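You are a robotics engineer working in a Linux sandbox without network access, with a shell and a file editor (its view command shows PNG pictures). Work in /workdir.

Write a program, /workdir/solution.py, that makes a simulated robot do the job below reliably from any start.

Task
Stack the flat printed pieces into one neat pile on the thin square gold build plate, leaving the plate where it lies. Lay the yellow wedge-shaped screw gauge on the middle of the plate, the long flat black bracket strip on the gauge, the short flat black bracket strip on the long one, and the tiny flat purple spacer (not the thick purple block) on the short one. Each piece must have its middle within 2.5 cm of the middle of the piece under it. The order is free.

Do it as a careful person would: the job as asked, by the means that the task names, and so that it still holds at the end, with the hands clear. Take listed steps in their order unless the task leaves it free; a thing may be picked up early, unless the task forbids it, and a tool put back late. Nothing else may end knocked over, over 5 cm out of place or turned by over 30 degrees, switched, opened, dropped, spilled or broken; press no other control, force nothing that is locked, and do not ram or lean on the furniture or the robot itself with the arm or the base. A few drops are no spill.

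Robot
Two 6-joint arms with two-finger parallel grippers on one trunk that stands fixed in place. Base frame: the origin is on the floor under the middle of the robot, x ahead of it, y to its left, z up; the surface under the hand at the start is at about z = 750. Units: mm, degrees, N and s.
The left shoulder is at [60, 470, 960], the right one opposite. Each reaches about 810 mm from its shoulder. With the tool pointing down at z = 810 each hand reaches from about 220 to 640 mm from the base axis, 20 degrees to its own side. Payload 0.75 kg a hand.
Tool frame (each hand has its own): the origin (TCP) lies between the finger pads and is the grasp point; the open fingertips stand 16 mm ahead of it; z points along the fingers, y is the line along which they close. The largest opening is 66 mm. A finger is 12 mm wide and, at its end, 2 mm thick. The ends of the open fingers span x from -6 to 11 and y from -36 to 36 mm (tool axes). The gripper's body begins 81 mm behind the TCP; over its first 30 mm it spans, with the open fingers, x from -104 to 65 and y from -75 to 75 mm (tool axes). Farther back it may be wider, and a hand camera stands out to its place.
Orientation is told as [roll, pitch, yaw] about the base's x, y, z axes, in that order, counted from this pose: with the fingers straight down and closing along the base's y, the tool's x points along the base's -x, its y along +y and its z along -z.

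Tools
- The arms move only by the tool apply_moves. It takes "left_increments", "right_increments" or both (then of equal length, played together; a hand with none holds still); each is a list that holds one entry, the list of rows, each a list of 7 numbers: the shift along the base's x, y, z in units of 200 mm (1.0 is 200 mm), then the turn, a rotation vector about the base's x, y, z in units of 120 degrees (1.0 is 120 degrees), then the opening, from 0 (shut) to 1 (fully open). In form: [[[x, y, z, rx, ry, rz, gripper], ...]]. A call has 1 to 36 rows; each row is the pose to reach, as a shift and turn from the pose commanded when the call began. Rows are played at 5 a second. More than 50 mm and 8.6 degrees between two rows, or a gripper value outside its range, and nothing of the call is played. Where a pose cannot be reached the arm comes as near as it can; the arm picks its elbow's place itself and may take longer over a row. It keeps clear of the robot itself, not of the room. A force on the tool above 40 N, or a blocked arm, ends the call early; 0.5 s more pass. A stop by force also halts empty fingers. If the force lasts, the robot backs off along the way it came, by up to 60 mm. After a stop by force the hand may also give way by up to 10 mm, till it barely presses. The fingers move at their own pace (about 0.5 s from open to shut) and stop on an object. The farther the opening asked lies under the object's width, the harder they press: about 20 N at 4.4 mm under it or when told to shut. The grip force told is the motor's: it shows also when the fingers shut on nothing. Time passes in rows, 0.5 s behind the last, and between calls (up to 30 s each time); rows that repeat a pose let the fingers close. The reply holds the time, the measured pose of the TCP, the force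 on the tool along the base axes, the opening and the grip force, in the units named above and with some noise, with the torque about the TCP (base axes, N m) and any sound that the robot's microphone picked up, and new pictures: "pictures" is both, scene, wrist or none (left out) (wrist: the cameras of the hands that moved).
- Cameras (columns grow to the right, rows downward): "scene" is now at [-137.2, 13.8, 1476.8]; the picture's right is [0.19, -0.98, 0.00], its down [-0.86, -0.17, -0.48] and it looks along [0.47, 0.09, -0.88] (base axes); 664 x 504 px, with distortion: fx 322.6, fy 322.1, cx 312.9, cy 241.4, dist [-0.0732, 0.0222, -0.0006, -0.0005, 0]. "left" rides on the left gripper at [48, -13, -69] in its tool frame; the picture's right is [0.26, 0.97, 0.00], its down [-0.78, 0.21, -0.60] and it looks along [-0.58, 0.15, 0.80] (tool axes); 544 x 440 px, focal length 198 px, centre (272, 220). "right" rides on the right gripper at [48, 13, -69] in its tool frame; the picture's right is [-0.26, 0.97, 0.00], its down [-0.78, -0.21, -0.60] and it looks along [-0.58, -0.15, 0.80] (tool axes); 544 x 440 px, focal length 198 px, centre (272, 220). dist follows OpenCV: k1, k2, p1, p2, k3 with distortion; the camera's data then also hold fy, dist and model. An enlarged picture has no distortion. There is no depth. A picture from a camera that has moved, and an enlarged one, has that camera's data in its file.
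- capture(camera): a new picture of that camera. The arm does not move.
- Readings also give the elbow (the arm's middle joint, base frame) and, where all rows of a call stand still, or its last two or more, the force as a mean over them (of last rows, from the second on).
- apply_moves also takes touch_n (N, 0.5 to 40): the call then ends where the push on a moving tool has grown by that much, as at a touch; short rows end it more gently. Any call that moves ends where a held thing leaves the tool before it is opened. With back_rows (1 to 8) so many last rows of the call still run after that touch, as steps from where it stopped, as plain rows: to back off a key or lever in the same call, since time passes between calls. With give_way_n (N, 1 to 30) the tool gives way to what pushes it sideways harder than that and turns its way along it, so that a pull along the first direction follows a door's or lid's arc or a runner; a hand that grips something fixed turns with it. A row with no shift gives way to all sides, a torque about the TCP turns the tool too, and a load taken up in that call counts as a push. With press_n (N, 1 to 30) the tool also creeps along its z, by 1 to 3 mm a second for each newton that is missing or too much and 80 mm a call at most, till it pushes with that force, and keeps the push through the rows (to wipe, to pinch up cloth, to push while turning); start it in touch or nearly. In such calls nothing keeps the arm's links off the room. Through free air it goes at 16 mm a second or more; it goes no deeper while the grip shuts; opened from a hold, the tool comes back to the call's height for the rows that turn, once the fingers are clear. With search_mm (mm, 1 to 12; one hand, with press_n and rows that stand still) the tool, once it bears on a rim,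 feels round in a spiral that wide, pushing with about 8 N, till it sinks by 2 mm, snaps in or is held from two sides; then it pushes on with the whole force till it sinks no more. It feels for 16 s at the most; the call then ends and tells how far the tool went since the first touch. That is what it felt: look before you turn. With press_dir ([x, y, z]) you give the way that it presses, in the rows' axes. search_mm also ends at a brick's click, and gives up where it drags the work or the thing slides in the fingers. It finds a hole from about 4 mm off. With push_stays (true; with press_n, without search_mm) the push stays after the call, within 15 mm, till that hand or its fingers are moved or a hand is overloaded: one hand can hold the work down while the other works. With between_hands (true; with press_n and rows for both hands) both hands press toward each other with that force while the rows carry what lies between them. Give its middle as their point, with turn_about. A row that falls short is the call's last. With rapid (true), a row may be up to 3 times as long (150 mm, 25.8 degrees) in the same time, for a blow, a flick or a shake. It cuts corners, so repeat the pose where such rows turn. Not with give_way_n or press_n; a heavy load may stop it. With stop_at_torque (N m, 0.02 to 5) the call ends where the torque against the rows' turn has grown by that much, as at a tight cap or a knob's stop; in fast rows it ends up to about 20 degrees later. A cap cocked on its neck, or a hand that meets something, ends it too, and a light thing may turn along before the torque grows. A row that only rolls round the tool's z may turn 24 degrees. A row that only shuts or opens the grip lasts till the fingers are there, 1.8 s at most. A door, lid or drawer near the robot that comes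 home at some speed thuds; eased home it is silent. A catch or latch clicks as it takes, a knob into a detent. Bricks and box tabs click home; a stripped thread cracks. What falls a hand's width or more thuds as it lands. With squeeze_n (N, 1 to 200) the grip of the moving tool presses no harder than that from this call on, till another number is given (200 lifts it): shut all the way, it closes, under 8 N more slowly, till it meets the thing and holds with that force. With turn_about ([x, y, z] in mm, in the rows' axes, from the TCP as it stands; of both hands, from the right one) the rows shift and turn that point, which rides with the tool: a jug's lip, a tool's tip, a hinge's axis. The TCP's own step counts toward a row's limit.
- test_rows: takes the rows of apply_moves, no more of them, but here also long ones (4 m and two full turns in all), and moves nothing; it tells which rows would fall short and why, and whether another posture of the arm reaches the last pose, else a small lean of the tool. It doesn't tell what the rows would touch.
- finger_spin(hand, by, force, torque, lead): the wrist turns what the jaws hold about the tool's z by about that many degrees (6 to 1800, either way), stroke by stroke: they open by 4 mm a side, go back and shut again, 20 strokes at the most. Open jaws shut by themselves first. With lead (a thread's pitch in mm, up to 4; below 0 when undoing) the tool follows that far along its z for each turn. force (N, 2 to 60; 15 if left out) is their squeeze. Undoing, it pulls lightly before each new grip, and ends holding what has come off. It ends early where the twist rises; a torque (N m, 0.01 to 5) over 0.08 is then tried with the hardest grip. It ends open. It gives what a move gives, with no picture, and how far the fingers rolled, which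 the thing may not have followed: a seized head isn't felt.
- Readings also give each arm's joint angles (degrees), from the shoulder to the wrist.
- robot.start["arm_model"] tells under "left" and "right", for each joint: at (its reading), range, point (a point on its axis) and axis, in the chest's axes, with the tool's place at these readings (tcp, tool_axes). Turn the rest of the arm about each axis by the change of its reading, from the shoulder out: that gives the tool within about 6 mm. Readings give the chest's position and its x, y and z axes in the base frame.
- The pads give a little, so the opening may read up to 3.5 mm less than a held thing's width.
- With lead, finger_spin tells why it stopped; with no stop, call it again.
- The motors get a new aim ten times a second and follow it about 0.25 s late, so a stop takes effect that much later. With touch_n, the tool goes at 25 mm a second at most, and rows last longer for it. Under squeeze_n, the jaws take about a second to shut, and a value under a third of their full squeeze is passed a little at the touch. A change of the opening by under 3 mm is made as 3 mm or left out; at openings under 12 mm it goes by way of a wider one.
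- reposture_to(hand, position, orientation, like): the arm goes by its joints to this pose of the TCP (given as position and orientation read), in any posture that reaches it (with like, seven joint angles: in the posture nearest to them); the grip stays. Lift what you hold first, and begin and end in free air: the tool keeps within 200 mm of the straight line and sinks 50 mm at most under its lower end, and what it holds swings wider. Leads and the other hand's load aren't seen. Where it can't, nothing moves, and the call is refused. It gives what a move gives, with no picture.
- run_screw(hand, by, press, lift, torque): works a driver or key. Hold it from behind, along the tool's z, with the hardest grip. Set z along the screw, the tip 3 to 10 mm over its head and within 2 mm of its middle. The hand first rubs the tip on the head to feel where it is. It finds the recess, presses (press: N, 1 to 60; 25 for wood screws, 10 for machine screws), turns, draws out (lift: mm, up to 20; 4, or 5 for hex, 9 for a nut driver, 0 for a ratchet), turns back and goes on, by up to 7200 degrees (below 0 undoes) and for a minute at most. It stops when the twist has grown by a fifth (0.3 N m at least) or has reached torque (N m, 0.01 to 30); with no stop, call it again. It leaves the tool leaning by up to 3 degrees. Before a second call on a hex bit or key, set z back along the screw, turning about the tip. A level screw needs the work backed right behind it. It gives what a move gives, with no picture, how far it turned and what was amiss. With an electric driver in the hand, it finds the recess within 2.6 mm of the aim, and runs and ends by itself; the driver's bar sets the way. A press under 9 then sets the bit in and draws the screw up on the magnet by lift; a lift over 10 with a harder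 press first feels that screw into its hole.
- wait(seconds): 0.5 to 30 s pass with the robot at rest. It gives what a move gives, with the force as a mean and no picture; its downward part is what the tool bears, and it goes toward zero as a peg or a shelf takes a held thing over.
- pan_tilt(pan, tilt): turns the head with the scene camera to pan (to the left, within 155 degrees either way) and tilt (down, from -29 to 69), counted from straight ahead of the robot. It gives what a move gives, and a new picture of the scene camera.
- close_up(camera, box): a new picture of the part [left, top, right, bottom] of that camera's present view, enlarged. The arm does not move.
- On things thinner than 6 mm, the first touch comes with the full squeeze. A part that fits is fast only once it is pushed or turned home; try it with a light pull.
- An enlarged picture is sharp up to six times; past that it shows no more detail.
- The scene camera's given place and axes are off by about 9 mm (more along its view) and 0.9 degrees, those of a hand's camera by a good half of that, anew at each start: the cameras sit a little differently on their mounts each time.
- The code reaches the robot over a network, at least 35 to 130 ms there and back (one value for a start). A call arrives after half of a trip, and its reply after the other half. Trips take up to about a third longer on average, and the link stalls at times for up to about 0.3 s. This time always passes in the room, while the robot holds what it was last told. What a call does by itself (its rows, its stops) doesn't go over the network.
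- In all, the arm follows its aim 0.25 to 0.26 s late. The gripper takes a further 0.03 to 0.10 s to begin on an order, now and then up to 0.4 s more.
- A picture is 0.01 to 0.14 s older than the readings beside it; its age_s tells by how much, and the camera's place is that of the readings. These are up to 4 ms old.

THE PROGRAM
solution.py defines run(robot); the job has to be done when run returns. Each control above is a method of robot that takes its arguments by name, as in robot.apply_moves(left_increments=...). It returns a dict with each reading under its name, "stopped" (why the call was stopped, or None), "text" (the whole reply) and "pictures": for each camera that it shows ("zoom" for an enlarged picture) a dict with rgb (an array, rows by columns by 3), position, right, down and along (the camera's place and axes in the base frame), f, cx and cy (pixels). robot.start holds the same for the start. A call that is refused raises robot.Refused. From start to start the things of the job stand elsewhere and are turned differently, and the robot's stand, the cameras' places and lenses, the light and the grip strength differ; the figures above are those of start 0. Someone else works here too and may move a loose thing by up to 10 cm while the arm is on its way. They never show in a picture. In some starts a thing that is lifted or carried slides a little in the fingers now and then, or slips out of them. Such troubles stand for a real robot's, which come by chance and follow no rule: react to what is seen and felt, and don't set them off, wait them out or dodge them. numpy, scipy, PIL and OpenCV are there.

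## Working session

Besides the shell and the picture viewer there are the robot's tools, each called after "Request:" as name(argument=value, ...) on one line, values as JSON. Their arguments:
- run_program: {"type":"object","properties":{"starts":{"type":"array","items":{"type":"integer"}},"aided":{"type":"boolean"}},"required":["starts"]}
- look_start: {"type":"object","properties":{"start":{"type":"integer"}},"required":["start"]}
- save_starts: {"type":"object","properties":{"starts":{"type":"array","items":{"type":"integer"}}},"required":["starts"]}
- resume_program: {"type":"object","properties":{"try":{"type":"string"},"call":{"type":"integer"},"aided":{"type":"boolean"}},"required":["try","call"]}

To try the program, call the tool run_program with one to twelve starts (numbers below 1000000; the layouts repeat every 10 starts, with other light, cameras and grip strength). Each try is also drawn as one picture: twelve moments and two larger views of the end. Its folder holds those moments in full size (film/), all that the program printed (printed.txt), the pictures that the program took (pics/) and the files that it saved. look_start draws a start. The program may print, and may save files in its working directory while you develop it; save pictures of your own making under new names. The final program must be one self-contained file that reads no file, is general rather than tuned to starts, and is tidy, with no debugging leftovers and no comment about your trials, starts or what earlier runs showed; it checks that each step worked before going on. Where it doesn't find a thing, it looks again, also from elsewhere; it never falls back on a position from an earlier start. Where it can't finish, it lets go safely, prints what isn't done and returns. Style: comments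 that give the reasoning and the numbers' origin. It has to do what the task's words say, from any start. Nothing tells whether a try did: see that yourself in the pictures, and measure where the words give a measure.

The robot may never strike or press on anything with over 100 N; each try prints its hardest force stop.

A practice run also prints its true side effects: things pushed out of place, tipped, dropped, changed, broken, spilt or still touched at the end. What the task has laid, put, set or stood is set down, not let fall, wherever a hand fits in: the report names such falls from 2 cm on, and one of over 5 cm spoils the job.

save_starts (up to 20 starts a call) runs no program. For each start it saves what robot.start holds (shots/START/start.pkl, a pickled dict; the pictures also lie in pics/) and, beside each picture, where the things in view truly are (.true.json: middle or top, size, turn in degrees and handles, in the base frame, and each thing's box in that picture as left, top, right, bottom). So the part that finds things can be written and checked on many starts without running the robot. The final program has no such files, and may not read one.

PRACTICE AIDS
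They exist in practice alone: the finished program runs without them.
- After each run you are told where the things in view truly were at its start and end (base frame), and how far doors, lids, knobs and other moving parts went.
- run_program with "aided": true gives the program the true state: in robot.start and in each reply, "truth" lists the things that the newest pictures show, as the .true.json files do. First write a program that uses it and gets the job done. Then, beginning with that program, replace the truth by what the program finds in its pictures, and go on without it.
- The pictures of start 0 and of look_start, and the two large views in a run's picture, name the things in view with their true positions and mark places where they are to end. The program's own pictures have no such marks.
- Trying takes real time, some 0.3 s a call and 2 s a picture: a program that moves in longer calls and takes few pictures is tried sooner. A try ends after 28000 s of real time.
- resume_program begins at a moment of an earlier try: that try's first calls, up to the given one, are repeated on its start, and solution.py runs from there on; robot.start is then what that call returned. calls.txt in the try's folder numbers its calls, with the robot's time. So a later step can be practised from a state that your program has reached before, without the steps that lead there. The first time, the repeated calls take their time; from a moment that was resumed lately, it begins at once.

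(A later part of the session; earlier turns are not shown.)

```bash
cd /workdir; ls; ls dev; wc -l dev/*.py; cat dev/p1_geometry.py
```

```text
dev
pics
runs
shots
solution.py
start0
base.py
fing.py
fing2.py
kin.py
m.png
m2.png
mont.py
p1_geometry.py
p2_shapes.py
p3_arm.py
p4_calib.py
pnp.py
pnp_003.pkl
scenes0.png
scenes1.png
t_cal.py
t_find.py
util.py
   47 dev/base.py
   21 dev/fing.py
   48 dev/fing2.py
   44 dev/kin.py
   15 dev/mont.py
  208 dev/p1_geometry.py
  295 dev/p2_shapes.py
  263 dev/p3_arm.py
   96 dev/p4_calib.py
   72 dev/pnp.py
   33 dev/t_cal.py
   13 dev/t_find.py
   36 dev/util.py
 1191 total
import itertools
from collections import namedtuple

import cv2
import numpy as np
from scipy import fft, ndimage
from scipy.spatial.transform import Rotation

# ---------------------------------------------------------------------------
# Geometry.  Lengths are in mm and angles in degrees throughout.
# ---------------------------------------------------------------------------

BENCH_Z = 750.0                      # from the task; refined by sight and touch
UP = np.array([0.0, 0.0, 1.0])
FINGERS_DOWN = np.diag([-1.0, 1.0, -1.0])    # tool axes at orientation 0, 0, 0

Spot = namedtuple("Spot", "x y yaw")         # where a flat thing lies


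def turn(vector):
    """Rotation matrix of a rotation vector."""
    return Rotation.from_rotvec(vector, degrees=True).as_matrix()


def turn_between(start, end):
    """Rotation vector, in base axes, that takes one set of axes to another."""
    return Rotation.from_matrix(end @ start.T).as_rotvec(degrees=True)


def wrap(angle, period=360.0):
    return (angle + period / 2) % period - period / 2


def heading(yaw):
    return np.array([np.cos(np.radians(yaw)), np.sin(np.radians(yaw))])


def bearing(vector):
    return float(np.degrees(np.arctan2(vector[1], vector[0])))


def middle(spot):
    return np.array([spot.x, spot.y])


def to_bench(spot, points):
    """Points given in a thing's own axes, in the base's x and y."""
    own_axes = np.array([heading(spot.yaw), heading(spot.yaw + 90)])
    return np.asarray(points, float) @ own_axes + middle(spot)


def to_own(spot, points):
    own_axes = np.array([heading(spot.yaw), heading(spot.yaw + 90)])
    return (np.asarray(points, float) - middle(spot)) @ own_axes.T


def at_height(points, z):
    points = np.asarray(points, float)
    return np.concatenate([points, np.full(points.shape[:-1] + (1,), z)], axis=-1)


def rectangle(length, width):
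    return np.array([[-1, -1], [1, -1], [1, 1], [-1, 1]]) * [length / 2, width / 2]


def along_lines(lines, spacing, inset=0.0):
    """Evenly spaced points on straight lines, and each line's direction."""
    points, directions = [], []
    for start, end in lines:
        start, end = np.array(start, float), np.array(end, float)
        length = np.linalg.norm(end - start)
        count = max(2, int((length - 2 * inset) / spacing) + 1)
        for distance in np.linspace(inset, length - inset, count):
            points.append(start + (end - start) * distance / length)
            directions.append((end - start) / length)
    return np.array(points), np.array(directions)


def sides(outline):
    return list(zip(outline, np.roll(outline, -1, axis=0)))


def gap_to(outline, point):
    """Distance of a point from an outline, negative inside it."""
    return -cv2.pointPolygonTest(outline.astype(np.float32), tuple(map(float, point)), True)


class Picture:
    """A picture with the best known pose of its camera."""

    def __init__(self, data, place=None, axes=None):
        self.data = data
        self.rgb = data["rgb"]
        self.place = np.array(data["position"], float) if place is None else place
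        told = np.array([data["right"], data["down"], data["along"]], float).T
        self.axes = told if axes is None else axes
        self.hidden = np.zeros(self.rgb.shape[:2], np.uint8)

    def project(self, points):
        """Pixels of base-frame points; far outside for points behind the camera."""
        data = self.data
        local = (np.asarray(points, float) - self.place) @ self.axes
        depth = np.maximum(local[..., 2], 1e-3)
        x, y = np.clip(local[..., 0] / depth, -20, 20), np.clip(local[..., 1] / depth, -20, 20)
        if data.get("dist") is not None:
            k1, k2, p1, p2, k3 = data["dist"]
            r2 = np.minimum(x * x + y * y, 3.0)      # the lens model holds only in view
            radial = 1 + k1 * r2 + k2 * r2 ** 2 + k3 * r2 ** 3
            x, y = (x * radial + 2 * p1 * x * y + p2 * (r2 + 2 * x * x),
                    y * radial + 2 * p2 * x * y + p1 * (r2 + 2 * y * y))
        return np.stack([data["f"] * x + data["cx"],
                         data.get("fy", data["f"]) * y + data["cy"]], axis=-1)

    def shows(self, pixels, margin=2):
        """Which pixels lie inside the picture and are not behind the fingers."""
        height, width = self.hidden.shape
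        u, v = pixels[..., 0], pixels[..., 1]
        inside = (u >= margin) & (u < width - margin) & (v >= margin) & (v < height - margin)
        rows, columns = np.clip(v, 0, height - 1).astype(int), np.clip(u, 0, width - 1).astype(int)
        return inside & (self.hidden[rows, columns] == 0)

    def hide(self, points):
        """Mark what lies behind the convex body with these corners."""
        corners = np.round(self.project(points)).astype(np.int32)
        cv2.fillConvexPoly(self.hidden, cv2.convexHull(corners), 1)

    def box_around(self, points):
        """The close_up box that takes in these points, in the picture's proportions."""
        height, width = self.hidden.shape
        pixels = np.clip(self.project(points), 0, [width, height])
        low, high = pixels.min(axis=0), pixels.max(axis=0)
        # Enlarging more than six times shows no more detail.
        share = np.clip(max((high - low) / [width, height]), 1 / 6, 1)
        size = share * np.array([width, height])
        corner = np.clip((low + high - size) / 2, 0, [width, height] - size)
        return [int(value) for value in (*corner, *(corner + size))]


def goldness(rgb):
    """High on yellow and gold, near zero on anything grey, be it dark or glaring."""
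    rgb = rgb.astype(np.float32)
    return (rgb[..., 0] + rgb[..., 1]) / 2 - rgb[..., 2]


# A set of model edges in one picture: `where` maps the unknowns to the pixels
# of the edge points and of points a little ahead on each edge; `image` falls
# across every edge from its left to its right, as seen in the picture's plane;
# `reach` scales the search width with the picture's enlargement.
Edges = namedtuple("Edges", "picture image where reach")


def edge_normals(pixels, ahead):
    tangent = ahead - pixels
    tangent /= np.linalg.norm(tangent, axis=-1, keepdims=True) + 1e-9
    return np.stack([-tangent[..., 1], tangent[..., 0]], axis=-1)


def nearest_edges(edges, unknowns, width):
    """Look across each model edge for the steepest fall in the image.

    Returns the normals, the pixels found, whether each point is in view and
    whether an edge was found there.
    """
    pixels, ahead = edges.where(unknowns)
    normals = edge_normals(pixels, ahead)
    steps = np.arange(-width, width + 0.1, 0.5) * edges.reach
    probes = pixels[:, None] + steps[:, None] * normals[:, None]
    profile = ndimage.map_coordinates(edges.image, [probes[..., 1], probes[..., 0]],
                                      order=1, mode="nearest")
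    fall = -np.gradient(profile, axis=1) * edges.picture.shows(probes)
    peak = fall.argmax(axis=1)
    # The centre of the fall's upper half gives the edge to a fraction of a pixel.
    near = np.abs(np.arange(len(steps)) - peak[:, None]) <= 4
    mass = np.maximum(fall - fall.max(axis=1, keepdims=True) / 2, 0) * near
    offset = (mass * steps).sum(axis=1) / (mass.sum(axis=1) + 1e-9)
    in_view = edges.picture.shows(pixels, margin=4)
    # Grain and the plate's speckle fall by less than 3 grey levels a step.
    found = in_view & (fall.max(axis=1) > 3) & (peak > 0) & (peak < len(steps) - 1)
    return normals, pixels + offset[:, None] * normals, in_view, found


def fit_edges(edge_sets, start, expected, spread, widths=(16, 12, 8, 6, 4, 3, 3, 3)):
    """Move the unknowns till the model edges lie on the pictures' edges.

    Gauss-Newton with a narrowing search, outliers weighted down, and a prior
    `expected` +- `spread`.  Returns the unknowns and, for each edge set, how
    many points were in view and how many of them fit within a pixel.
    """
    unknowns = np.array(start, float)
    for width in widths:
        normal_matrix = np.diag(1 / spread ** 2)
        right_side = (expected - unknowns) / spread ** 2
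        tally = []
        for edges in edge_sets:
            normals, targets, in_view, found = nearest_edges(edges, unknowns, width)

            def misses(values):
                return ((targets - edges.where(values)[0]) * normals).sum(axis=1) / edges.reach

            miss = misses(unknowns)
            slopes = np.array([(miss - misses(unknowns + step)) / 0.01
                               for step in 0.01 * np.eye(len(unknowns))]).T
            weight = found / (1 + (miss / (width / 3)) ** 2) ** 2
            normal_matrix += slopes.T @ (slopes * weight[:, None])
            right_side += slopes.T @ (weight * miss)
            tally.append((in_view.sum(), (found & (np.abs(miss) < 1)).sum()))
        unknowns += np.linalg.solve(normal_matrix, right_side)
    return unknowns, np.array(tally)
```

```bash
cd /workdir; cat dev/p2_shapes.py
```

```text
# ---------------------------------------------------------------------------
# The things of the job and how they are told in a picture.  Their measures
# are taken from enlarged pictures redrawn from above; each has its own x along
# its length and its origin at its middle.
# ---------------------------------------------------------------------------

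Sighting = namedtuple("Sighting", "spot quality")


class Plan:
    """Pictures redrawn from straight above, on the level plane at height z."""

    def __init__(self, pictures, centre, half_size, z, step):
        self.step = step
        self.origin = np.asarray(centre, float) - half_size
        counts = (2 * np.broadcast_to(half_size, 2) / step).astype(int)
        grid = np.stack(np.meshgrid(np.arange(counts[0]), np.arange(counts[1])), axis=-1)
        points = at_height(self.origin + grid * step, z)
        self.layers = []
        self.seen = np.zeros(grid.shape[:2], bool)
        best_margin = np.full(grid.shape[:2], -np.inf)
        self.source = np.zeros(grid.shape[:2], int)
        for index, picture in enumerate(pictures):
            pixels = picture.project(points).astype(np.float32)
            shown = picture.shows(pixels)
            if not shown.any():
                continue
            # Smooth first where the picture is finer than the plan, against grain.
            fineness = np.median(np.linalg.norm(np.gradient(pixels, axis=0), axis=-1)[shown])
            smooth = cv2.GaussianBlur(picture.rgb.astype(np.float32), (0, 0), max(0.3, 0.4 * fineness))
            self.layers.append((index, cv2.remap(smooth, pixels, None, cv2.INTER_LINEAR,
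                                                 borderMode=cv2.BORDER_REPLICATE), shown))
            size = np.array(picture.hidden.shape[::-1])
            margin = np.where(shown, np.minimum(pixels, size - pixels).min(axis=-1), -np.inf)
            self.source[margin > best_margin] = index
            best_margin = np.maximum(margin, best_margin)
            self.seen |= shown

    def field(self, measure):
        """A measure of the colours, zero where nothing is seen.

        Each picture is measured by itself, as each has its own exposure.
        """
        merged = np.zeros(self.seen.shape, np.complex64)
        for index, rgb, shown in self.layers:
            own = shown & (self.source == index)
            merged[own] = measure(rgb, shown, self.step)[own]
        return merged

    def sample(self, field, points):
        cells = (points - self.origin) / self.step
        return ndimage.map_coordinates(field, [cells[..., 1], cells[..., 0]], order=1)


def gold_or_not(rgb, shown, step):
    """+1 on yellow or gold, -1 elsewhere.

    The share of goldness in the brightness is about 0.5 on the plate and the
    gauge's bars, in shadow too, and under 0.15 on the bench.
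    """
    share = goldness(rgb) / (rgb[..., :2].mean(axis=-1) + 25)
    warm = rgb[..., 0] > 0.8 * rgb[..., 1]           # not green
    return np.clip((share * warm - 0.25) / 0.08, -1, 1)


def purple(rgb, shown, step):
    """1 on purple: blue far above green, and red not below green as it is in blue."""
    red, green, blue = np.moveaxis(rgb, -1, 0)
    return (blue - green > 0.22 * blue + 8) & (red > 0.95 * green) & (blue > red)


def colourful(rgb, shown, step):
    """1 where the colours differ by more than a colour cast explains."""
    return np.ptp(rgb, axis=-1) > 0.3 * rgb.max(axis=-1) + 10


def edge_directions(rgb, shown, step):
    """Edges as complex numbers: size 0 to 1, angle twice that of the edge.

    A black strip may be lighter or darker than the bench beside it, but its
    edges are sharp where the bench's mottling is soft.  Doubling the angle
    makes both signs of contrast count alike; taking off the broad slope
    leaves out mottling, glare and shadows.
    """
    grey = np.sqrt(rgb.mean(axis=-1) + 10)
    detail = cv2.GaussianBlur(grey, (0, 0), 0.8) - cv2.GaussianBlur(grey, (0, 0), 2.5 / step)
    slope = np.gradient(detail, axis=1) + 1j * np.gradient(detail, axis=0)
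    grain = 3 * np.median(np.abs(slope[shown])) + 1e-3
    return -slope ** 2 / (np.abs(slope) ** 2 + grain ** 2)


class Thing:
    """A flat thing that is found by laying a pattern of marks over a plan.

    Each mark is a point and the value that the thing's `measure` has there.
    Marks come in groups of equal weight, so that a thing's ends and holes
    count as much as its long sides.
    """

    symmetry = 360.0      # the turn after which it looks the same
    spin = 0              # how fast a mark's value turns with the thing
    grip_yaw = 0.0        # the fingers' plane, from its own x
    step = 0.7            # the plan's fineness for a wide search
    sure = 0.35           # the quality from which a sighting is believed

    def __init__(self, name, outline, thickness, groups):
        self.name, self.outline, self.thickness = name, np.array(outline, float), thickness
        self.radius = np.linalg.norm(self.outline, axis=1).max()
        self.points = np.concatenate([points for points, _ in groups])
        self.values = np.concatenate([values for _, values in groups])
        self.weights = np.concatenate([np.full(len(points), 1 / len(points) / len(groups))
                                       for points, _ in groups])
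        self.groups = np.repeat(np.arange(len(groups)), [len(points) for points, _ in groups])

    def agreement(self, plan, field, spot):
        """How well each mark agrees with the plan, from -1 to 1."""
        values = self.values * np.exp(1j * self.spin * np.radians(spot[2]))
        return (plan.sample(field, to_bench(Spot(*spot), self.points)) * values.conj()).real

    def candidates(self, plan, field, yaws, allowed, count=4):
        """The best few spots over the whole plan, by correlation."""
        pad = int(self.radius / plan.step) + 2
        shape = [fft.next_fast_len(size + pad) for size in field.shape]
        spectrum = fft.fft2(field, shape)
        best = np.full(field.shape, -np.inf, np.float32)
        best_yaw = np.zeros(field.shape)
        for yaw in yaws:
            pattern = np.zeros(shape, np.complex64)
            cells = np.round(to_bench(Spot(0, 0, yaw), self.points) / plan.step).astype(int)
            np.add.at(pattern, (cells[:, 1], cells[:, 0]),
                      self.weights * self.values * np.exp(1j * self.spin * np.radians(yaw)))
            score = fft.ifft2(spectrum * fft.fft2(pattern).conj()).real
            score = score[:field.shape[0], :field.shape[1]]
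            best_yaw[score > best] = yaw
            best = np.maximum(best, score)
        best[~allowed] = -np.inf
        for _ in range(count):
            row, column = np.unravel_index(best.argmax(), best.shape)
            if np.isfinite(best[row, column]):
                yield Spot(*(plan.origin + plan.step * np.array([column, row])), best_yaw[row, column])
            cv2.circle(best, (int(column), int(row)), int(5 / plan.step) + 1, -np.inf, -1)

    def polish(self, plan, field, spot):
        """Climb to the best agreement nearby, in ever smaller strides."""
        spot = np.array(spot)
        moves = np.array(list(itertools.product((0, -1, 1), repeat=3)))
        moves = moves * plan.step * [1, 1, np.degrees(1 / self.radius)]
        for stride in (1, 1, 0.5, 0.5, 0.25):
            tries = spot + stride * moves
            spot = max(tries, key=lambda pose: self.weights @ self.agreement(plan, field, pose))
        return Spot(*spot)

    def judge(self, plan, field, spot):
        """Quality of a spot: halfway between its mean group and its worst group in view."""
        in_view = plan.sample(plan.seen.astype(np.float32), to_bench(spot, self.points))
        shares = np.bincount(self.groups, in_view) / np.bincount(self.groups)
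        if shares.mean() < 0.35:
            return 0.0
        sums = np.bincount(self.groups, self.agreement(plan, field, spot))
        means = (sums / np.maximum(np.bincount(self.groups, in_view), 1))[shares > 0.25]
        return (means.mean() + means.min()) / 2

    def find(self, pictures, centre, reach, base_z, yaw=None, yaw_reach=180.0, covers=()):
        """The best Sighting with its middle within `reach` of `centre`, or None.

        `base_z` is the height of what the thing lies on.  `covers` are the
        outlines of things that lie over it or could be mistaken for it.
        """
        step = self.step if np.max(reach) > 60 else self.step / 2
        plan = Plan(pictures, centre, np.add(reach, self.radius), base_z + self.thickness, step)
        for outline in covers:
            cells = np.round((outline - plan.origin) / step).astype(np.int32)
            plan.seen &= cv2.fillPoly(np.zeros(plan.seen.shape, np.uint8), [cells], 1) == 0
        field = plan.field(self.measure) * plan.seen
        border = int(self.radius / step)
        allowed = np.zeros(field.shape, bool)
        allowed[border:-border, border:-border] = True
        # Between two yaws tried, the farthest mark moves by three cells.
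        yaw_step = np.degrees(3 * step / self.radius)
        yaw_reach = min(yaw_reach, self.symmetry / 2)
        yaws = (yaw or 0.0) + np.arange(-yaw_reach, yaw_reach + yaw_step / 2, yaw_step)
        spots = [self.polish(plan, field, spot) for spot in self.candidates(plan, field, yaws, allowed)]
        sightings = [Sighting(spot, self.judge(plan, field, spot)) for spot in spots]
        best = max(sightings, key=lambda sighting: sighting.quality, default=None)
        return best if best and best.quality >= self.sure else None


def cells_within(outline, spacing):
    low, high = outline.min(axis=0), outline.max(axis=0)
    grid = itertools.product(*(np.arange(a + spacing / 2, b, spacing) for a, b in zip(low, high)))
    return np.array([point for point in grid if gap_to(outline, point) < -0.4])


class Plate(Thing):
    """192 x 182 mm with a tab of 8 mm at one end: gold inside, anything else around."""

    measure = staticmethod(gold_or_not)
    step = 3.0

    def __init__(self):
        outline = np.array([(-96, -91), (96, -91), (96, -34), (104, -22.5),
                            (104, 22.5), (96, 34), (96, 91), (-96, 91)], float)
        # Only a band along the rim is looked at, so a pile on it does no harm.
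        points, directions = along_lines(sides(outline), 6, inset=2)
        inward = directions[:, ::-1] * [-1, 1]
        inside = np.concatenate([points + depth * inward for depth in (2, 6, 12, 24)])
        outside = np.concatenate([points - depth * inward for depth in (2, 6, 12)])
        super().__init__("gold build plate", outline, 1.0,
                         [(inside, np.ones(len(inside))), (outside, -np.ones(len(outside)))])
        # The corners are rounded by 3 mm, so the straight edges end short of them.
        self.rim, self.rim_directions = along_lines(sides(outline), 4, inset=4)


class Gauge(Thing):
    """A black-topped wedge with fifteen yellow bars, each as long as its number."""

    measure = staticmethod(gold_or_not)
    grip_yaw = 9.0        # half the wedge's angle, so both fingers bear alike
    grip_width = 29.5
    LENGTHS = (4, 6, 8, 10, 12, 14, 15, 16, 18, 20, 22, 25, 30, 35, 40)

    def __init__(self):
        # The middle is halfway along and halfway across the wedge at that place.
        outline = np.array([(-45.5, 0), (45.5, 0), (45.5, 52.2), (38.9, 52.2), (26.4, 39.7),
                            (23.3, 37.2), (17.3, 34.8), (-45.5, 14.3)]) - (0, 14.6)
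        points = cells_within(outline, 0.9)
        bar = np.clip(np.round((points[:, 0] + 40.8) / 5.83), 0, 14).astype(int)
        aside = np.abs(points[:, 0] + 40.8 - 5.83 * bar)
        beyond = points[:, 1] + 14.6 - np.array(self.LENGTHS)[bar]
        bars, ribs = (aside < 1.4) & (beyond < -0.5), (aside > 2.0) & (beyond < 0)
        super().__init__("screw gauge", outline, 3.0,
                         [(points[part], np.full(part.sum(), value))
                          for part, value in ((bars, 1), (ribs, -1), (bars, 1), (beyond > 0.5, -1))])


class Bracket(Thing):
    """A black strip, 2 mm thick, with holes of 3.4 mm along it."""

    measure = staticmethod(edge_directions)
    symmetry = 180.0
    spin = 2

    def __init__(self, name, length, width, holes):
        outline = rectangle(length, width)
        lines = [along_lines([side], 1.0, inset=1.5) for side in sides(outline)]
        around = np.array([heading(angle) for angle in range(0, 360, 30)])
        for half in np.array_split(holes, 2):
            lines.append((np.concatenate([1.7 * around + (x, 0) for x in half]),
                          np.tile(around[:, ::-1] * [-1, 1], (len(half), 1))))
        super().__init__(name, outline, 2.0,
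                         [(points, (directions @ [1, 1j]) ** 2) for points, directions in lines])
        self.grip_width = width

    def judge(self, plan, field, spot):
        """Two edges a strip's width apart are a bracket only with grey between them."""
        spine = to_bench(spot, np.linspace(self.outline[0], self.outline[1], 20) * (0.9, 0))
        coloured = plan.sample(plan.field(colourful).real, spine).mean() > 0.3
        return 0.0 if coloured else super().judge(plan, field, spot)


class Spacer:
    """Two purple blocks in a row, 24 x 10 mm in all.

    Its size tells it from the thick purple block and from purple filament.
    """

    name = "purple spacer"
    outline = rectangle(24, 10)
    thickness, radius, symmetry, grip_yaw, grip_width = 7.0, 13.0, 180.0, 0.0, 10.0

    def find(self, pictures, centre, reach, base_z, yaw=None, yaw_reach=180.0, covers=()):
        """As Thing.find.  At half its height, its blur by perspective is even."""
        step = 0.5 if np.max(reach) > 60 else 0.25
        plan = Plan(pictures, centre, np.add(reach, self.radius), base_z + self.thickness / 2, step)
        mask = ndimage.binary_opening(plan.field(purple).real > 0.5, iterations=round(1 / step))
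        # Widening by 4 mm joins the two blocks across the dark bridge between them.
        labels, count = ndimage.label(ndimage.distance_transform_edt(~mask) * step < 4)
        sightings = []
        for label in range(1, count + 1):
            points = np.argwhere(mask & (labels == label))[:, ::-1] * step + plan.origin
            (x, y), (length, width), angle = cv2.minAreaRect(points.astype(np.float32))
            if width > length:
                length, width, angle = width, length, angle + 90
            if 19 < length < 33 and 6 < width < 18 and 80 < len(points) * step ** 2 < 420:
                angle = angle if yaw is None else yaw + wrap(angle - yaw, 180)
                sightings.append(Sighting(Spot(x, y, angle), 1 - abs(length - 26) / 26))
        return max(sightings, key=lambda sighting: sighting.quality, default=None)


PLATE = Plate()
GAUGE = Gauge()
LONG = Bracket("long flat bracket", 110, 16, (-49, -16.3, 16.3, 49))
SHORT = Bracket("short flat bracket", 44, 13, (-16, 16))
SPACER = Spacer()
PILE = (PLATE, GAUGE, LONG, SHORT, SPACER)       # from the bottom up
```

```bash
cd /workdir; cat dev/p3_arm.py
```

```text
# ---------------------------------------------------------------------------
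# An arm.  Its poses are those of the point between the fingertips, as they
# truly are once the joints' offsets have been found.
# ---------------------------------------------------------------------------

TIPS = np.array([2.5, 0.0, 16.0])    # middle of the fingers' end edges, tool frame
TIP_HALF_WIDTH = 5.0                 # a finger's end edge is 10 mm long
FULL_OPENING = 66.0
WRIST_REACH = 585.0                  # of 606 mm stretched; the rest is for corrections
TURNING_JOINTS = [0, 1, 3, 4, 5, 6]  # the third of the seven readings is no joint

# Friction makes a joint trail its command: reading minus command while the
# reading rises and while it falls.  These are on the small side of what the
# joints show, so that making up for them does not overshoot.
TRAIL_RISING = np.array([-0.15, -0.6, 0.0, -0.2, -0.2, -0.1])
TRAIL_FALLING = np.array([0.1, 1.0, 0.6, 0.2, 0.3, 0.2])


class Trouble(Exception):
    """A step did not work out; the job takes a new look and goes on from there."""


def tool_axes(yaw, lean=0.0):
    """Fingers closing on the level, across `yaw`, and pointing `lean` ahead of down."""
    return turn(yaw * UP) @ turn([0, -lean, 0]) @ FINGERS_DOWN


def finger_edges(opening):
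    """Three edges of each finger that the hand camera sees against the bench.

    Tool frame, measured over the plate: the outer ridge, the end and the far
    rim of the pad, directed so that the finger lies to their right.
    """
    half = opening / 2
    lines = np.array([[(10.4, half + 7.9, 2), (7.6, half + 2.1, 15.5)],
                      [(6.5, half, 16), (-1.3, half, 16)],
                      [(-2.7, half + 0.1, 15), (-7.0, half + 1.3, 2)]])
    return along_lines([*lines[:, ::-1], *(lines * (1, -1, 1))], 1.2)


def finger_bodies(opening):
    """Corners of each finger and of its holder in the tool frame, about 1 mm oversize."""
    finger = [(8.5, -0.7, 17), (8.5, 3, 17), (-3.5, -0.7, 17), (-3.5, 3, 17),
              (22, 5, -50), (22, 32, -50), (-26, 5, -50), (-26, 32, -50)]
    holder = list(itertools.product((-22, 22), (12, 70), (-30, -60)))
    return [(np.array(body) + (0, opening / 2, 0)) * (1, side, 1)
            for body in (finger, holder) for side in (1, -1)]


class Arm:
    def __init__(self, robot, side):
        self.robot, self.side = robot, side
        self.outward = 1 if side == "left" else -1
        model = robot.start["arm_model"][side]
        chest = np.array(robot.start["chest position"])
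        self.model_angles, self.limits, self.pivots, self.hinges = (
            np.array(model[key], float)[TURNING_JOINTS] for key in ("at", "range", "point", "axis"))
        self.pivots += chest
        self.hinges /= np.linalg.norm(self.hinges, axis=1, keepdims=True)
        self.model_tcp = chest + model["tcp"]
        self.model_axes = Rotation.from_matrix(np.array(model["tool_axes"]).T).as_matrix()
        self.shoulder = self.pivots[1]
        self.wrist_to_tcp = np.linalg.norm(self.model_tcp - self.pivots[4])
        self.offsets = np.zeros(6)       # true minus read joint angles
        self.mount = np.zeros(6)         # the camera's shift and turn from its told pose
        self.take_reply(robot.start)
        self.command = self.read_pose()
        self.grip = self.reading("gripper_width")
        self.camera = Shot(self, robot.start["pictures"][side])      # for aiming close-ups

    # -- kinematics

    def forward(self, angles):
        """TCP, tool axes and the 6 x 6 rates of both by the joints."""
        rotation, shift = np.eye(3), np.zeros(3)
        pivots, hinges = [], []
        turns = turn(self.hinges * (angles - self.model_angles)[:, None])
        for pivot, hinge, joint_turn in zip(self.pivots, self.hinges, turns):
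            pivots.append(rotation @ pivot + shift)
            hinges.append(rotation @ hinge)
            shift = shift + rotation @ (pivot - joint_turn @ pivot)
            rotation = rotation @ joint_turn
        tcp = rotation @ self.model_tcp + shift
        rates = np.vstack([np.radians(np.cross(hinges, tcp - np.array(pivots))).T, np.array(hinges).T])
        return tcp, rotation @ self.model_axes, rates

    def inverse(self, tcp, axes, angles):
        """The joint angles for a pose, found from nearby ones."""
        for _ in range(40):
            at_tcp, at_axes, rates = self.forward(angles)
            miss = np.concatenate([tcp - at_tcp, turn_between(at_axes, axes)])
            if np.abs(miss).max() < 0.005:
                return angles
            step = np.linalg.solve(rates.T @ rates + 1e-4 * np.eye(6), rates.T @ miss)
            angles = angles + step / max(1.0, np.abs(step).max() / 10)
        raise Trouble(f"the {self.side} arm cannot reach {np.round(tcp)}")

    def overreach(self, tips, axes):
        """By how much the wrist would be too far from the shoulder."""
        wrist = tips - axes @ (TIPS + self.wrist_to_tcp * UP)
        return np.linalg.norm(wrist - self.shoulder) - WRIST_REACH

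    def within_reach(self, tips, axes):
        """These tips, drawn toward the shoulder as far as they must be."""
        inward = at_height(-heading(self.direction_to(tips)), 0)
        while self.overreach(tips, axes) > 0 and inward @ (self.shoulder - tips) > 100:
            tips = tips + 3 * inward
        return tips

    def direction_to(self, point):
        return bearing(np.asarray(point[:2]) - self.shoulder[:2])

    # -- readings

    def reading(self, name):
        return self.reply[f"{self.side}_{name}"]

    def read_pose(self):
        axes = Rotation.from_euler("xyz", self.reading("orientation"), degrees=True).as_matrix()
        return np.array(self.reading("position")), axes @ FINGERS_DOWN

    def take_reply(self, reply):
        """The pose is told more finely than the joints, so these are taken from it."""
        self.reply = reply
        self.angles = self.inverse(*self.read_pose(),
                                   np.array(self.reading("joint angles"))[TURNING_JOINTS])

    def pose(self):
        """True place of the fingertips and true tool axes."""
        tcp, axes, _ = self.forward(self.angles + self.offsets)
        return tcp + axes @ TIPS, axes

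    def spot(self):
        tips, axes = self.pose()
        return Spot(tips[0], tips[1], bearing(axes[:, 1]) - 90)

    # -- pictures

    def shoot(self, around=None):
        """A Shot of the hand camera, enlarged onto the points `around` if given."""
        if around is None:
            return Shot(self, self.robot.capture(camera=self.side)["pictures"][self.side])
        box = self.camera.placed(self.angles + self.offsets, self.mount).box_around(around)
        return Shot(self, self.robot.close_up(camera=self.side, box=box)["pictures"]["zoom"])

    # -- moving

    def play(self, commands, **options):
        """Send TCP poses as rows, in as many calls as they need."""
        for first in range(0, len(commands), 36):
            batch = commands[first:first + 36]
            tcp, axes = self.command
            rows = [[*((to_tcp - tcp) / 200), *(turn_between(axes, to_axes) / 120),
                     self.grip / FULL_OPENING] for to_tcp, to_axes in batch]
            self.take_reply(self.robot.apply_moves(**{f"{self.side}_increments": [rows]}, **options))
            self.command = batch[-1]
            if self.reply["stopped"]:
                self.command = self.read_pose()
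                raise Trouble(f"the {self.side} arm was stopped: {self.reply['stopped']}")

    def move(self, tips, axes=None, stride=25.0):
        """Take the fingertips along a straight line, `stride` mm a row.

        The line starts where the hand truly is, and each joint is led by as
        much as it trails, so a second call makes up what the first one missed.
        """
        start, start_axes = self.pose()
        swing = turn_between(start_axes, start_axes if axes is None else axes)
        count = int(max(np.linalg.norm(tips - start) / stride, np.linalg.norm(swing) / 5)) + 1
        angles = self.angles
        trail = angles - self.inverse(*self.command, angles)
        commands = []
        for share in np.arange(1, count + 1) / count:
            row_axes = turn(share * swing) @ start_axes
            row_tcp = start + share * (tips - start) - row_axes @ TIPS
            change = self.inverse(row_tcp, row_axes, angles + self.offsets) - self.offsets - angles
            angles = angles + change
            # A joint that turns back is led across its slack within a few times
            # its own travel: at once on a long move, warily on a small correction.
            trail = np.clip(trail - 2 * change, np.minimum(trail, TRAIL_RISING),
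                            np.maximum(trail, TRAIL_FALLING))
            commands.append(self.forward(angles - trail)[:2])
        self.play(commands + commands[-1:])

    def settle(self, tips, axes, within=1.5):
        """Move, and correct till the fingertips are there."""
        for _ in range(4):
            self.move(tips, axes)
            at_tips, at_axes = self.pose()
            if (np.linalg.norm((at_tips - tips) * (1, 1, 0.4)) < within
                    and np.linalg.norm(turn_between(at_axes, axes)) < 1.2):
                return

    def rise_to(self, z):
        tips, _ = self.pose()
        if tips[2] < z - 5:
            self.move(at_height(tips[:2], z))

        """Open or shut on the spot; four rows let the fingers get there."""
        self.grip = float(np.clip(opening, 0, FULL_OPENING))
        self.play([self.command] * 4)

    def touch_down(self, tips, axes):
        """Lower the fingertips onto what is expected at `tips`, and press lightly.

        The joints give by about 1 mm for each newton.  So the hand is in touch
        when it stays behind by 2.5 mm over short steps, and then presses with
        about 3 N, which the force reading alone would lose in the friction.
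        """
        for height in (14, 8, 4):
            self.move(tips + height * UP, axes, stride=4)
        behind = 0.0
        for _ in range(12):
            z = self.pose()[0][2]
            # In touch, a sideways correction would only drag what is touched.
            over = tips[:2] if behind == 0 else self.pose()[0][:2]
            self.move(at_height(over, z - 1.5), axes if behind == 0 else None)
            sunk = z - self.pose()[0][2]
            trace('touch', self.side, np.round(self.pose()[0] - tips, 1), round(sunk, 2), self.reading('ft_force'), np.round(turn_between(axes, self.pose()[1]), 1))
            behind = behind + 1.5 - sunk if sunk < 0.6 else 0.0
            if behind > 2.2:
                return
        raise Trouble(f"the {self.side} hand felt nothing under it")

    def ease(self):
        """Take the push off: command each joint to the middle of its slack."""
        eased = self.forward(self.angles - (TRAIL_RISING + TRAIL_FALLING) / 2)[:2]
        self.play([eased] * 2)

    def park(self):
        """High up at the arm's own side, out of the scene camera's view of the bench."""
        self.rise_to(BENCH_Z + 90)
        self.move(np.array([300.0, 400.0 * self.outward, BENCH_Z + 230]), tool_axes(0))


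class Shot:
    """A hand camera's picture, with the joint angles and the opening at that moment."""

    def __init__(self, arm, data):
        self.arm, self.data = arm, data
        self.angles, self.opening = arm.angles, arm.reading("gripper_width")
        told = Picture(data)
        tcp, axes, _ = arm.forward(self.angles)
        self.camera_place, self.camera_axes = (told.place - tcp) @ axes, axes.T @ told.axes

    def in_tool_frame(self, mount):
        return Picture(self.data, self.camera_place + mount[:3], turn(mount[3:]) @ self.camera_axes)

    def placed(self, angles, mount):
        """The picture in the base frame, for these true joint angles and this camera mount."""
        tcp, axes, _ = self.arm.forward(angles)
        local = self.in_tool_frame(mount)
        return Picture(self.data, tcp + axes @ local.place, axes @ local.axes)

    def picture(self):
        """The picture as well placed as is known by now, with the fingers masked."""
        local = self.in_tool_frame(self.arm.mount)
        for body in finger_bodies(self.opening):
            local.hide(body)
        picture = self.placed(self.angles + self.arm.offsets, self.arm.mount)
        picture.hidden = local.hidden
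        return picture
```

```bash
cd /workdir; cat dev/p4_calib.py; cat dev/t_cal.py
```

```text
# ---------------------------------------------------------------------------
# Calibration.  The hands lie several degrees from where they are read, which
# is too much for pinching a strip 2 mm thick.  Fixed offsets of the joints
# account for nearly all of it; they and the cameras' true mounts are found
# from views of the plate, whose size is known, and of the fingers against it.
# ---------------------------------------------------------------------------

# How far each unknown is expected to be off (after the task's figures).
PLATE_SPREAD = [60, 60, 20, 2]                   # x, y, yaw, bench height
OFFSET_SPREAD = [0.7, 0.5, 0.5, 2.0, 1.5, 3.0]   # shoulder to wrist
MOUNT_SPREAD = [5, 4, 6, 0.4, 0.4, 0.4]          # shift, turn
SCENE_SPREAD = [6, 6, 20, 0.8, 0.8, 0.8]         # in the camera's own axes


def gold_image(picture, blur):
    return cv2.GaussianBlur(goldness(picture.rgb), (0, 0), blur)


def scene_picture(data, mount):
    told = Picture(data)
    return Picture(data, told.place + told.axes @ mount[:3], told.axes @ turn(mount[3:]))


def finger_edge_set(shot, part):
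    """The fingers' edges in a close-up; `part` of the unknowns is the camera's mount."""
    points, directions = finger_edges(shot.opening)

    def where(unknowns):
        picture = shot.in_tool_frame(unknowns[part])
        return picture.project(points), picture.project(points + directions)

    picture = Picture(shot.data)
    return Edges(picture, gold_image(picture, 1.5), where, 2.0)


def plate_edge_set(picture, placed, reach):
    """The plate's rim in a picture; `placed` gives its camera for the unknowns."""
    def where(unknowns):
        spot, z, camera = Spot(*unknowns[:3]), unknowns[3] + PLATE.thickness, placed(unknowns)
        return [camera.project(at_height(to_bench(spot, points), z))
                for points in (PLATE.rim, PLATE.rim + PLATE.rim_directions)]

    return Edges(picture, gold_image(picture, 0.8), where, reach)


def find_mount(finger_shots):
    """The camera's mount from close-ups of the fingers over the plate.

    It may be off by more than a finger's width, so all shifts are tried first
    for the one with gold outside the fingers' edges and dark inside.
    """
    edge_sets = [finger_edge_set(shot, slice(0, 6)) for shot in finger_shots]
    shifts = np.array(list(itertools.product(np.arange(-16, 16.1, 1.0), repeat=3)))
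    contrast = 0
    for shot, edges in zip(finger_shots, edge_sets):
        normals = edge_normals(*edges.where(np.zeros(6)))[::2]
        points = finger_edges(shot.opening)[0][::2]
        pixels = shot.in_tool_frame(np.zeros(6)).project(points - shifts[:, None])
        outer, inner = (ndimage.map_coordinates(edges.image, (pixels + aside * normals).T[::-1],
                                                order=0, mode="nearest") for aside in (-6, 6))
        contrast = contrast + np.clip(outer - inner, -40, 40).sum(axis=0)
    start = np.concatenate([shifts[contrast.argmax()], np.zeros(3)])
    mount, tally = fit_edges(edge_sets, start, np.zeros(6), np.array(MOUNT_SPREAD), (8, 6, 4, 3, 3))
    trace('mount', np.round(mount, 1), tally.T.tolist())
    if tally[:, 1].sum() < 0.6 * len(edge_sets) * len(finger_edges(0)[0]):
        raise Trouble("the fingers were not made out against the plate")
    return mount


def calibrate(arms, plate_shots, finger_shots, scene_views, plate):
    """Fit everything at once.  Sets the arms' offsets and mounts, and returns
    the plate's spot, the bench's height and the scene camera's mount."""
    spread = np.concatenate([PLATE_SPREAD, SCENE_SPREAD] + [OFFSET_SPREAD + MOUNT_SPREAD] * len(arms))
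    start = np.zeros(len(spread))
    edge_sets = [plate_edge_set(Picture(data), lambda values, data=data: scene_picture(data, values[4:10]), 2.5)
                 for data in scene_views]
    parts = {arm: (slice(10 + 12 * index, 16 + 12 * index), slice(16 + 12 * index, 22 + 12 * index))
             for index, arm in enumerate(arms)}
    for arm, (offsets, mount) in parts.items():
        start[mount] = arm.mount
        edge_sets += [finger_edge_set(shot, mount) for shot in finger_shots[arm]]
        edge_sets += [plate_edge_set(shot.picture(), lambda values, shot=shot, offsets=offsets, mount=mount:
                                     shot.placed(shot.angles + values[offsets], values[mount]), 1.0)
                      for shot in plate_shots[arm]]
    # The plate is so nearly square that the first guess may be a quarter turn out.
    for quarter in (0, 90, -90, 180):
        expected = np.zeros(len(spread))
        expected[:4] = start[:4] = plate.x, plate.y, plate.yaw + quarter, BENCH_Z
        found, tally = fit_edges(edge_sets, start, expected, spread, (36, 28, 20, 14, 9, 6, 4, 3, 3, 3))
        trace('calib', quarter, np.round(found[:10], 1), tally.T.tolist())
        if tally[:, 1].sum() > 0.7 * tally[:, 0].sum():
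            for arm, (offsets, mount) in parts.items():
                arm.offsets, arm.mount = found[offsets], found[mount]
                trace('  ', arm.side, np.round(arm.offsets, 2), np.round(arm.mount, 1))
            return Spot(*found[:3]), found[3], found[4:10]
    raise Trouble("the views of the plate do not agree")
import time, sys
from util import loadlog, mont, rpy, truth, zooms
import numpy as np; np.set_printoptions(suppress=True, linewidth=200)
def trace(*a): print(*a)
for f in ['p1_geometry','p2_shapes','p3_arm','p4_calib']: exec(open(f+'.py').read())
class Fake: pass
ims=[]
for s in [1,4,6,8]:
    log=loadlog(f'003_start{s}'); T=truth(log[0][2]); rb=Fake(); rb.start=log[0][2]
    arms=[Arm(rb,'left'),Arm(rb,'right')]; PS={};FS={};ALL={}
    for arm in arms:
        sh=[];fs=[]
        for n,kw,r in log[1:]:
            if n=='apply_moves':
                arm.take_reply(r)
                if arm.side in r['pictures']: sh.append(Shot(arm,r['pictures'][arm.side]))
            if n=='close_up' and kw['camera']==arm.side: fs.append(Shot(arm,r['pictures']['zoom']))
        FS[arm]=fs[1:3]; PS[arm]=[sh[0],sh[2],sh[6],sh[9]]; ALL[arm]=sh
        t0=time.time(); arm.mount=find_mount(FS[arm])
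    pl=PLATE.find([PS[arms[0]][0].picture()],(380,0),150,750); print(s,pl, T['gold build plate']['centre'])
    t0=time.time(); plate,bz,sm=calibrate(arms,PS,FS,zooms(log),pl.spot); print('t',time.time()-t0)
    pics=[scene_picture(z,sm) for z in zooms(log)]
    for th in PILE[1:]:
        th.sure=0; r=th.find(pics,(400,0),np.array([220,440]),bz); t=T[th.name]
        r2=th.find(pics,(400,0),np.array([220,440]),bz,covers=[to_bench(r.spot,rectangle(2*th.radius+6,2*th.radius+6))]) if th is not SPACER else None
        o=f'{th.name} {np.round(r.spot,1)} {r.quality:.2f} true {t["centre"][:2]} {t["yaw"]} 2nd {r2 and round(r2.quality,2)}'
        arm=arms[0 if t['centre'][1]>0 else 1]; k={GAUGE:-4,SHORT:-2,LONG:-4,SPACER:-2}[th]
        for shot in ALL[arm][k:][:2]:
            q=th.find([shot.picture()],middle(r.spot),100,bz); o+=' | '+(f'{np.round(q.spot,1)} {q.quality:.2f}' if q else 'None')
        print(o)
    for arm in arms:
        p=ALL[arm][2 if s%2 else 4].picture(); im=p.rgb[:,:,::-1].copy(); im=(255*(im/255)**.6).astype(np.uint8); cv2.drawContours(im,cv2.findContours(p.hidden,cv2.RETR_LIST,cv2.CHAIN_APPROX_NONE)[0],-1,(0,0,255),1); ims.append(im)
mont(ims[:4],'m.png',4,440,356)
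```

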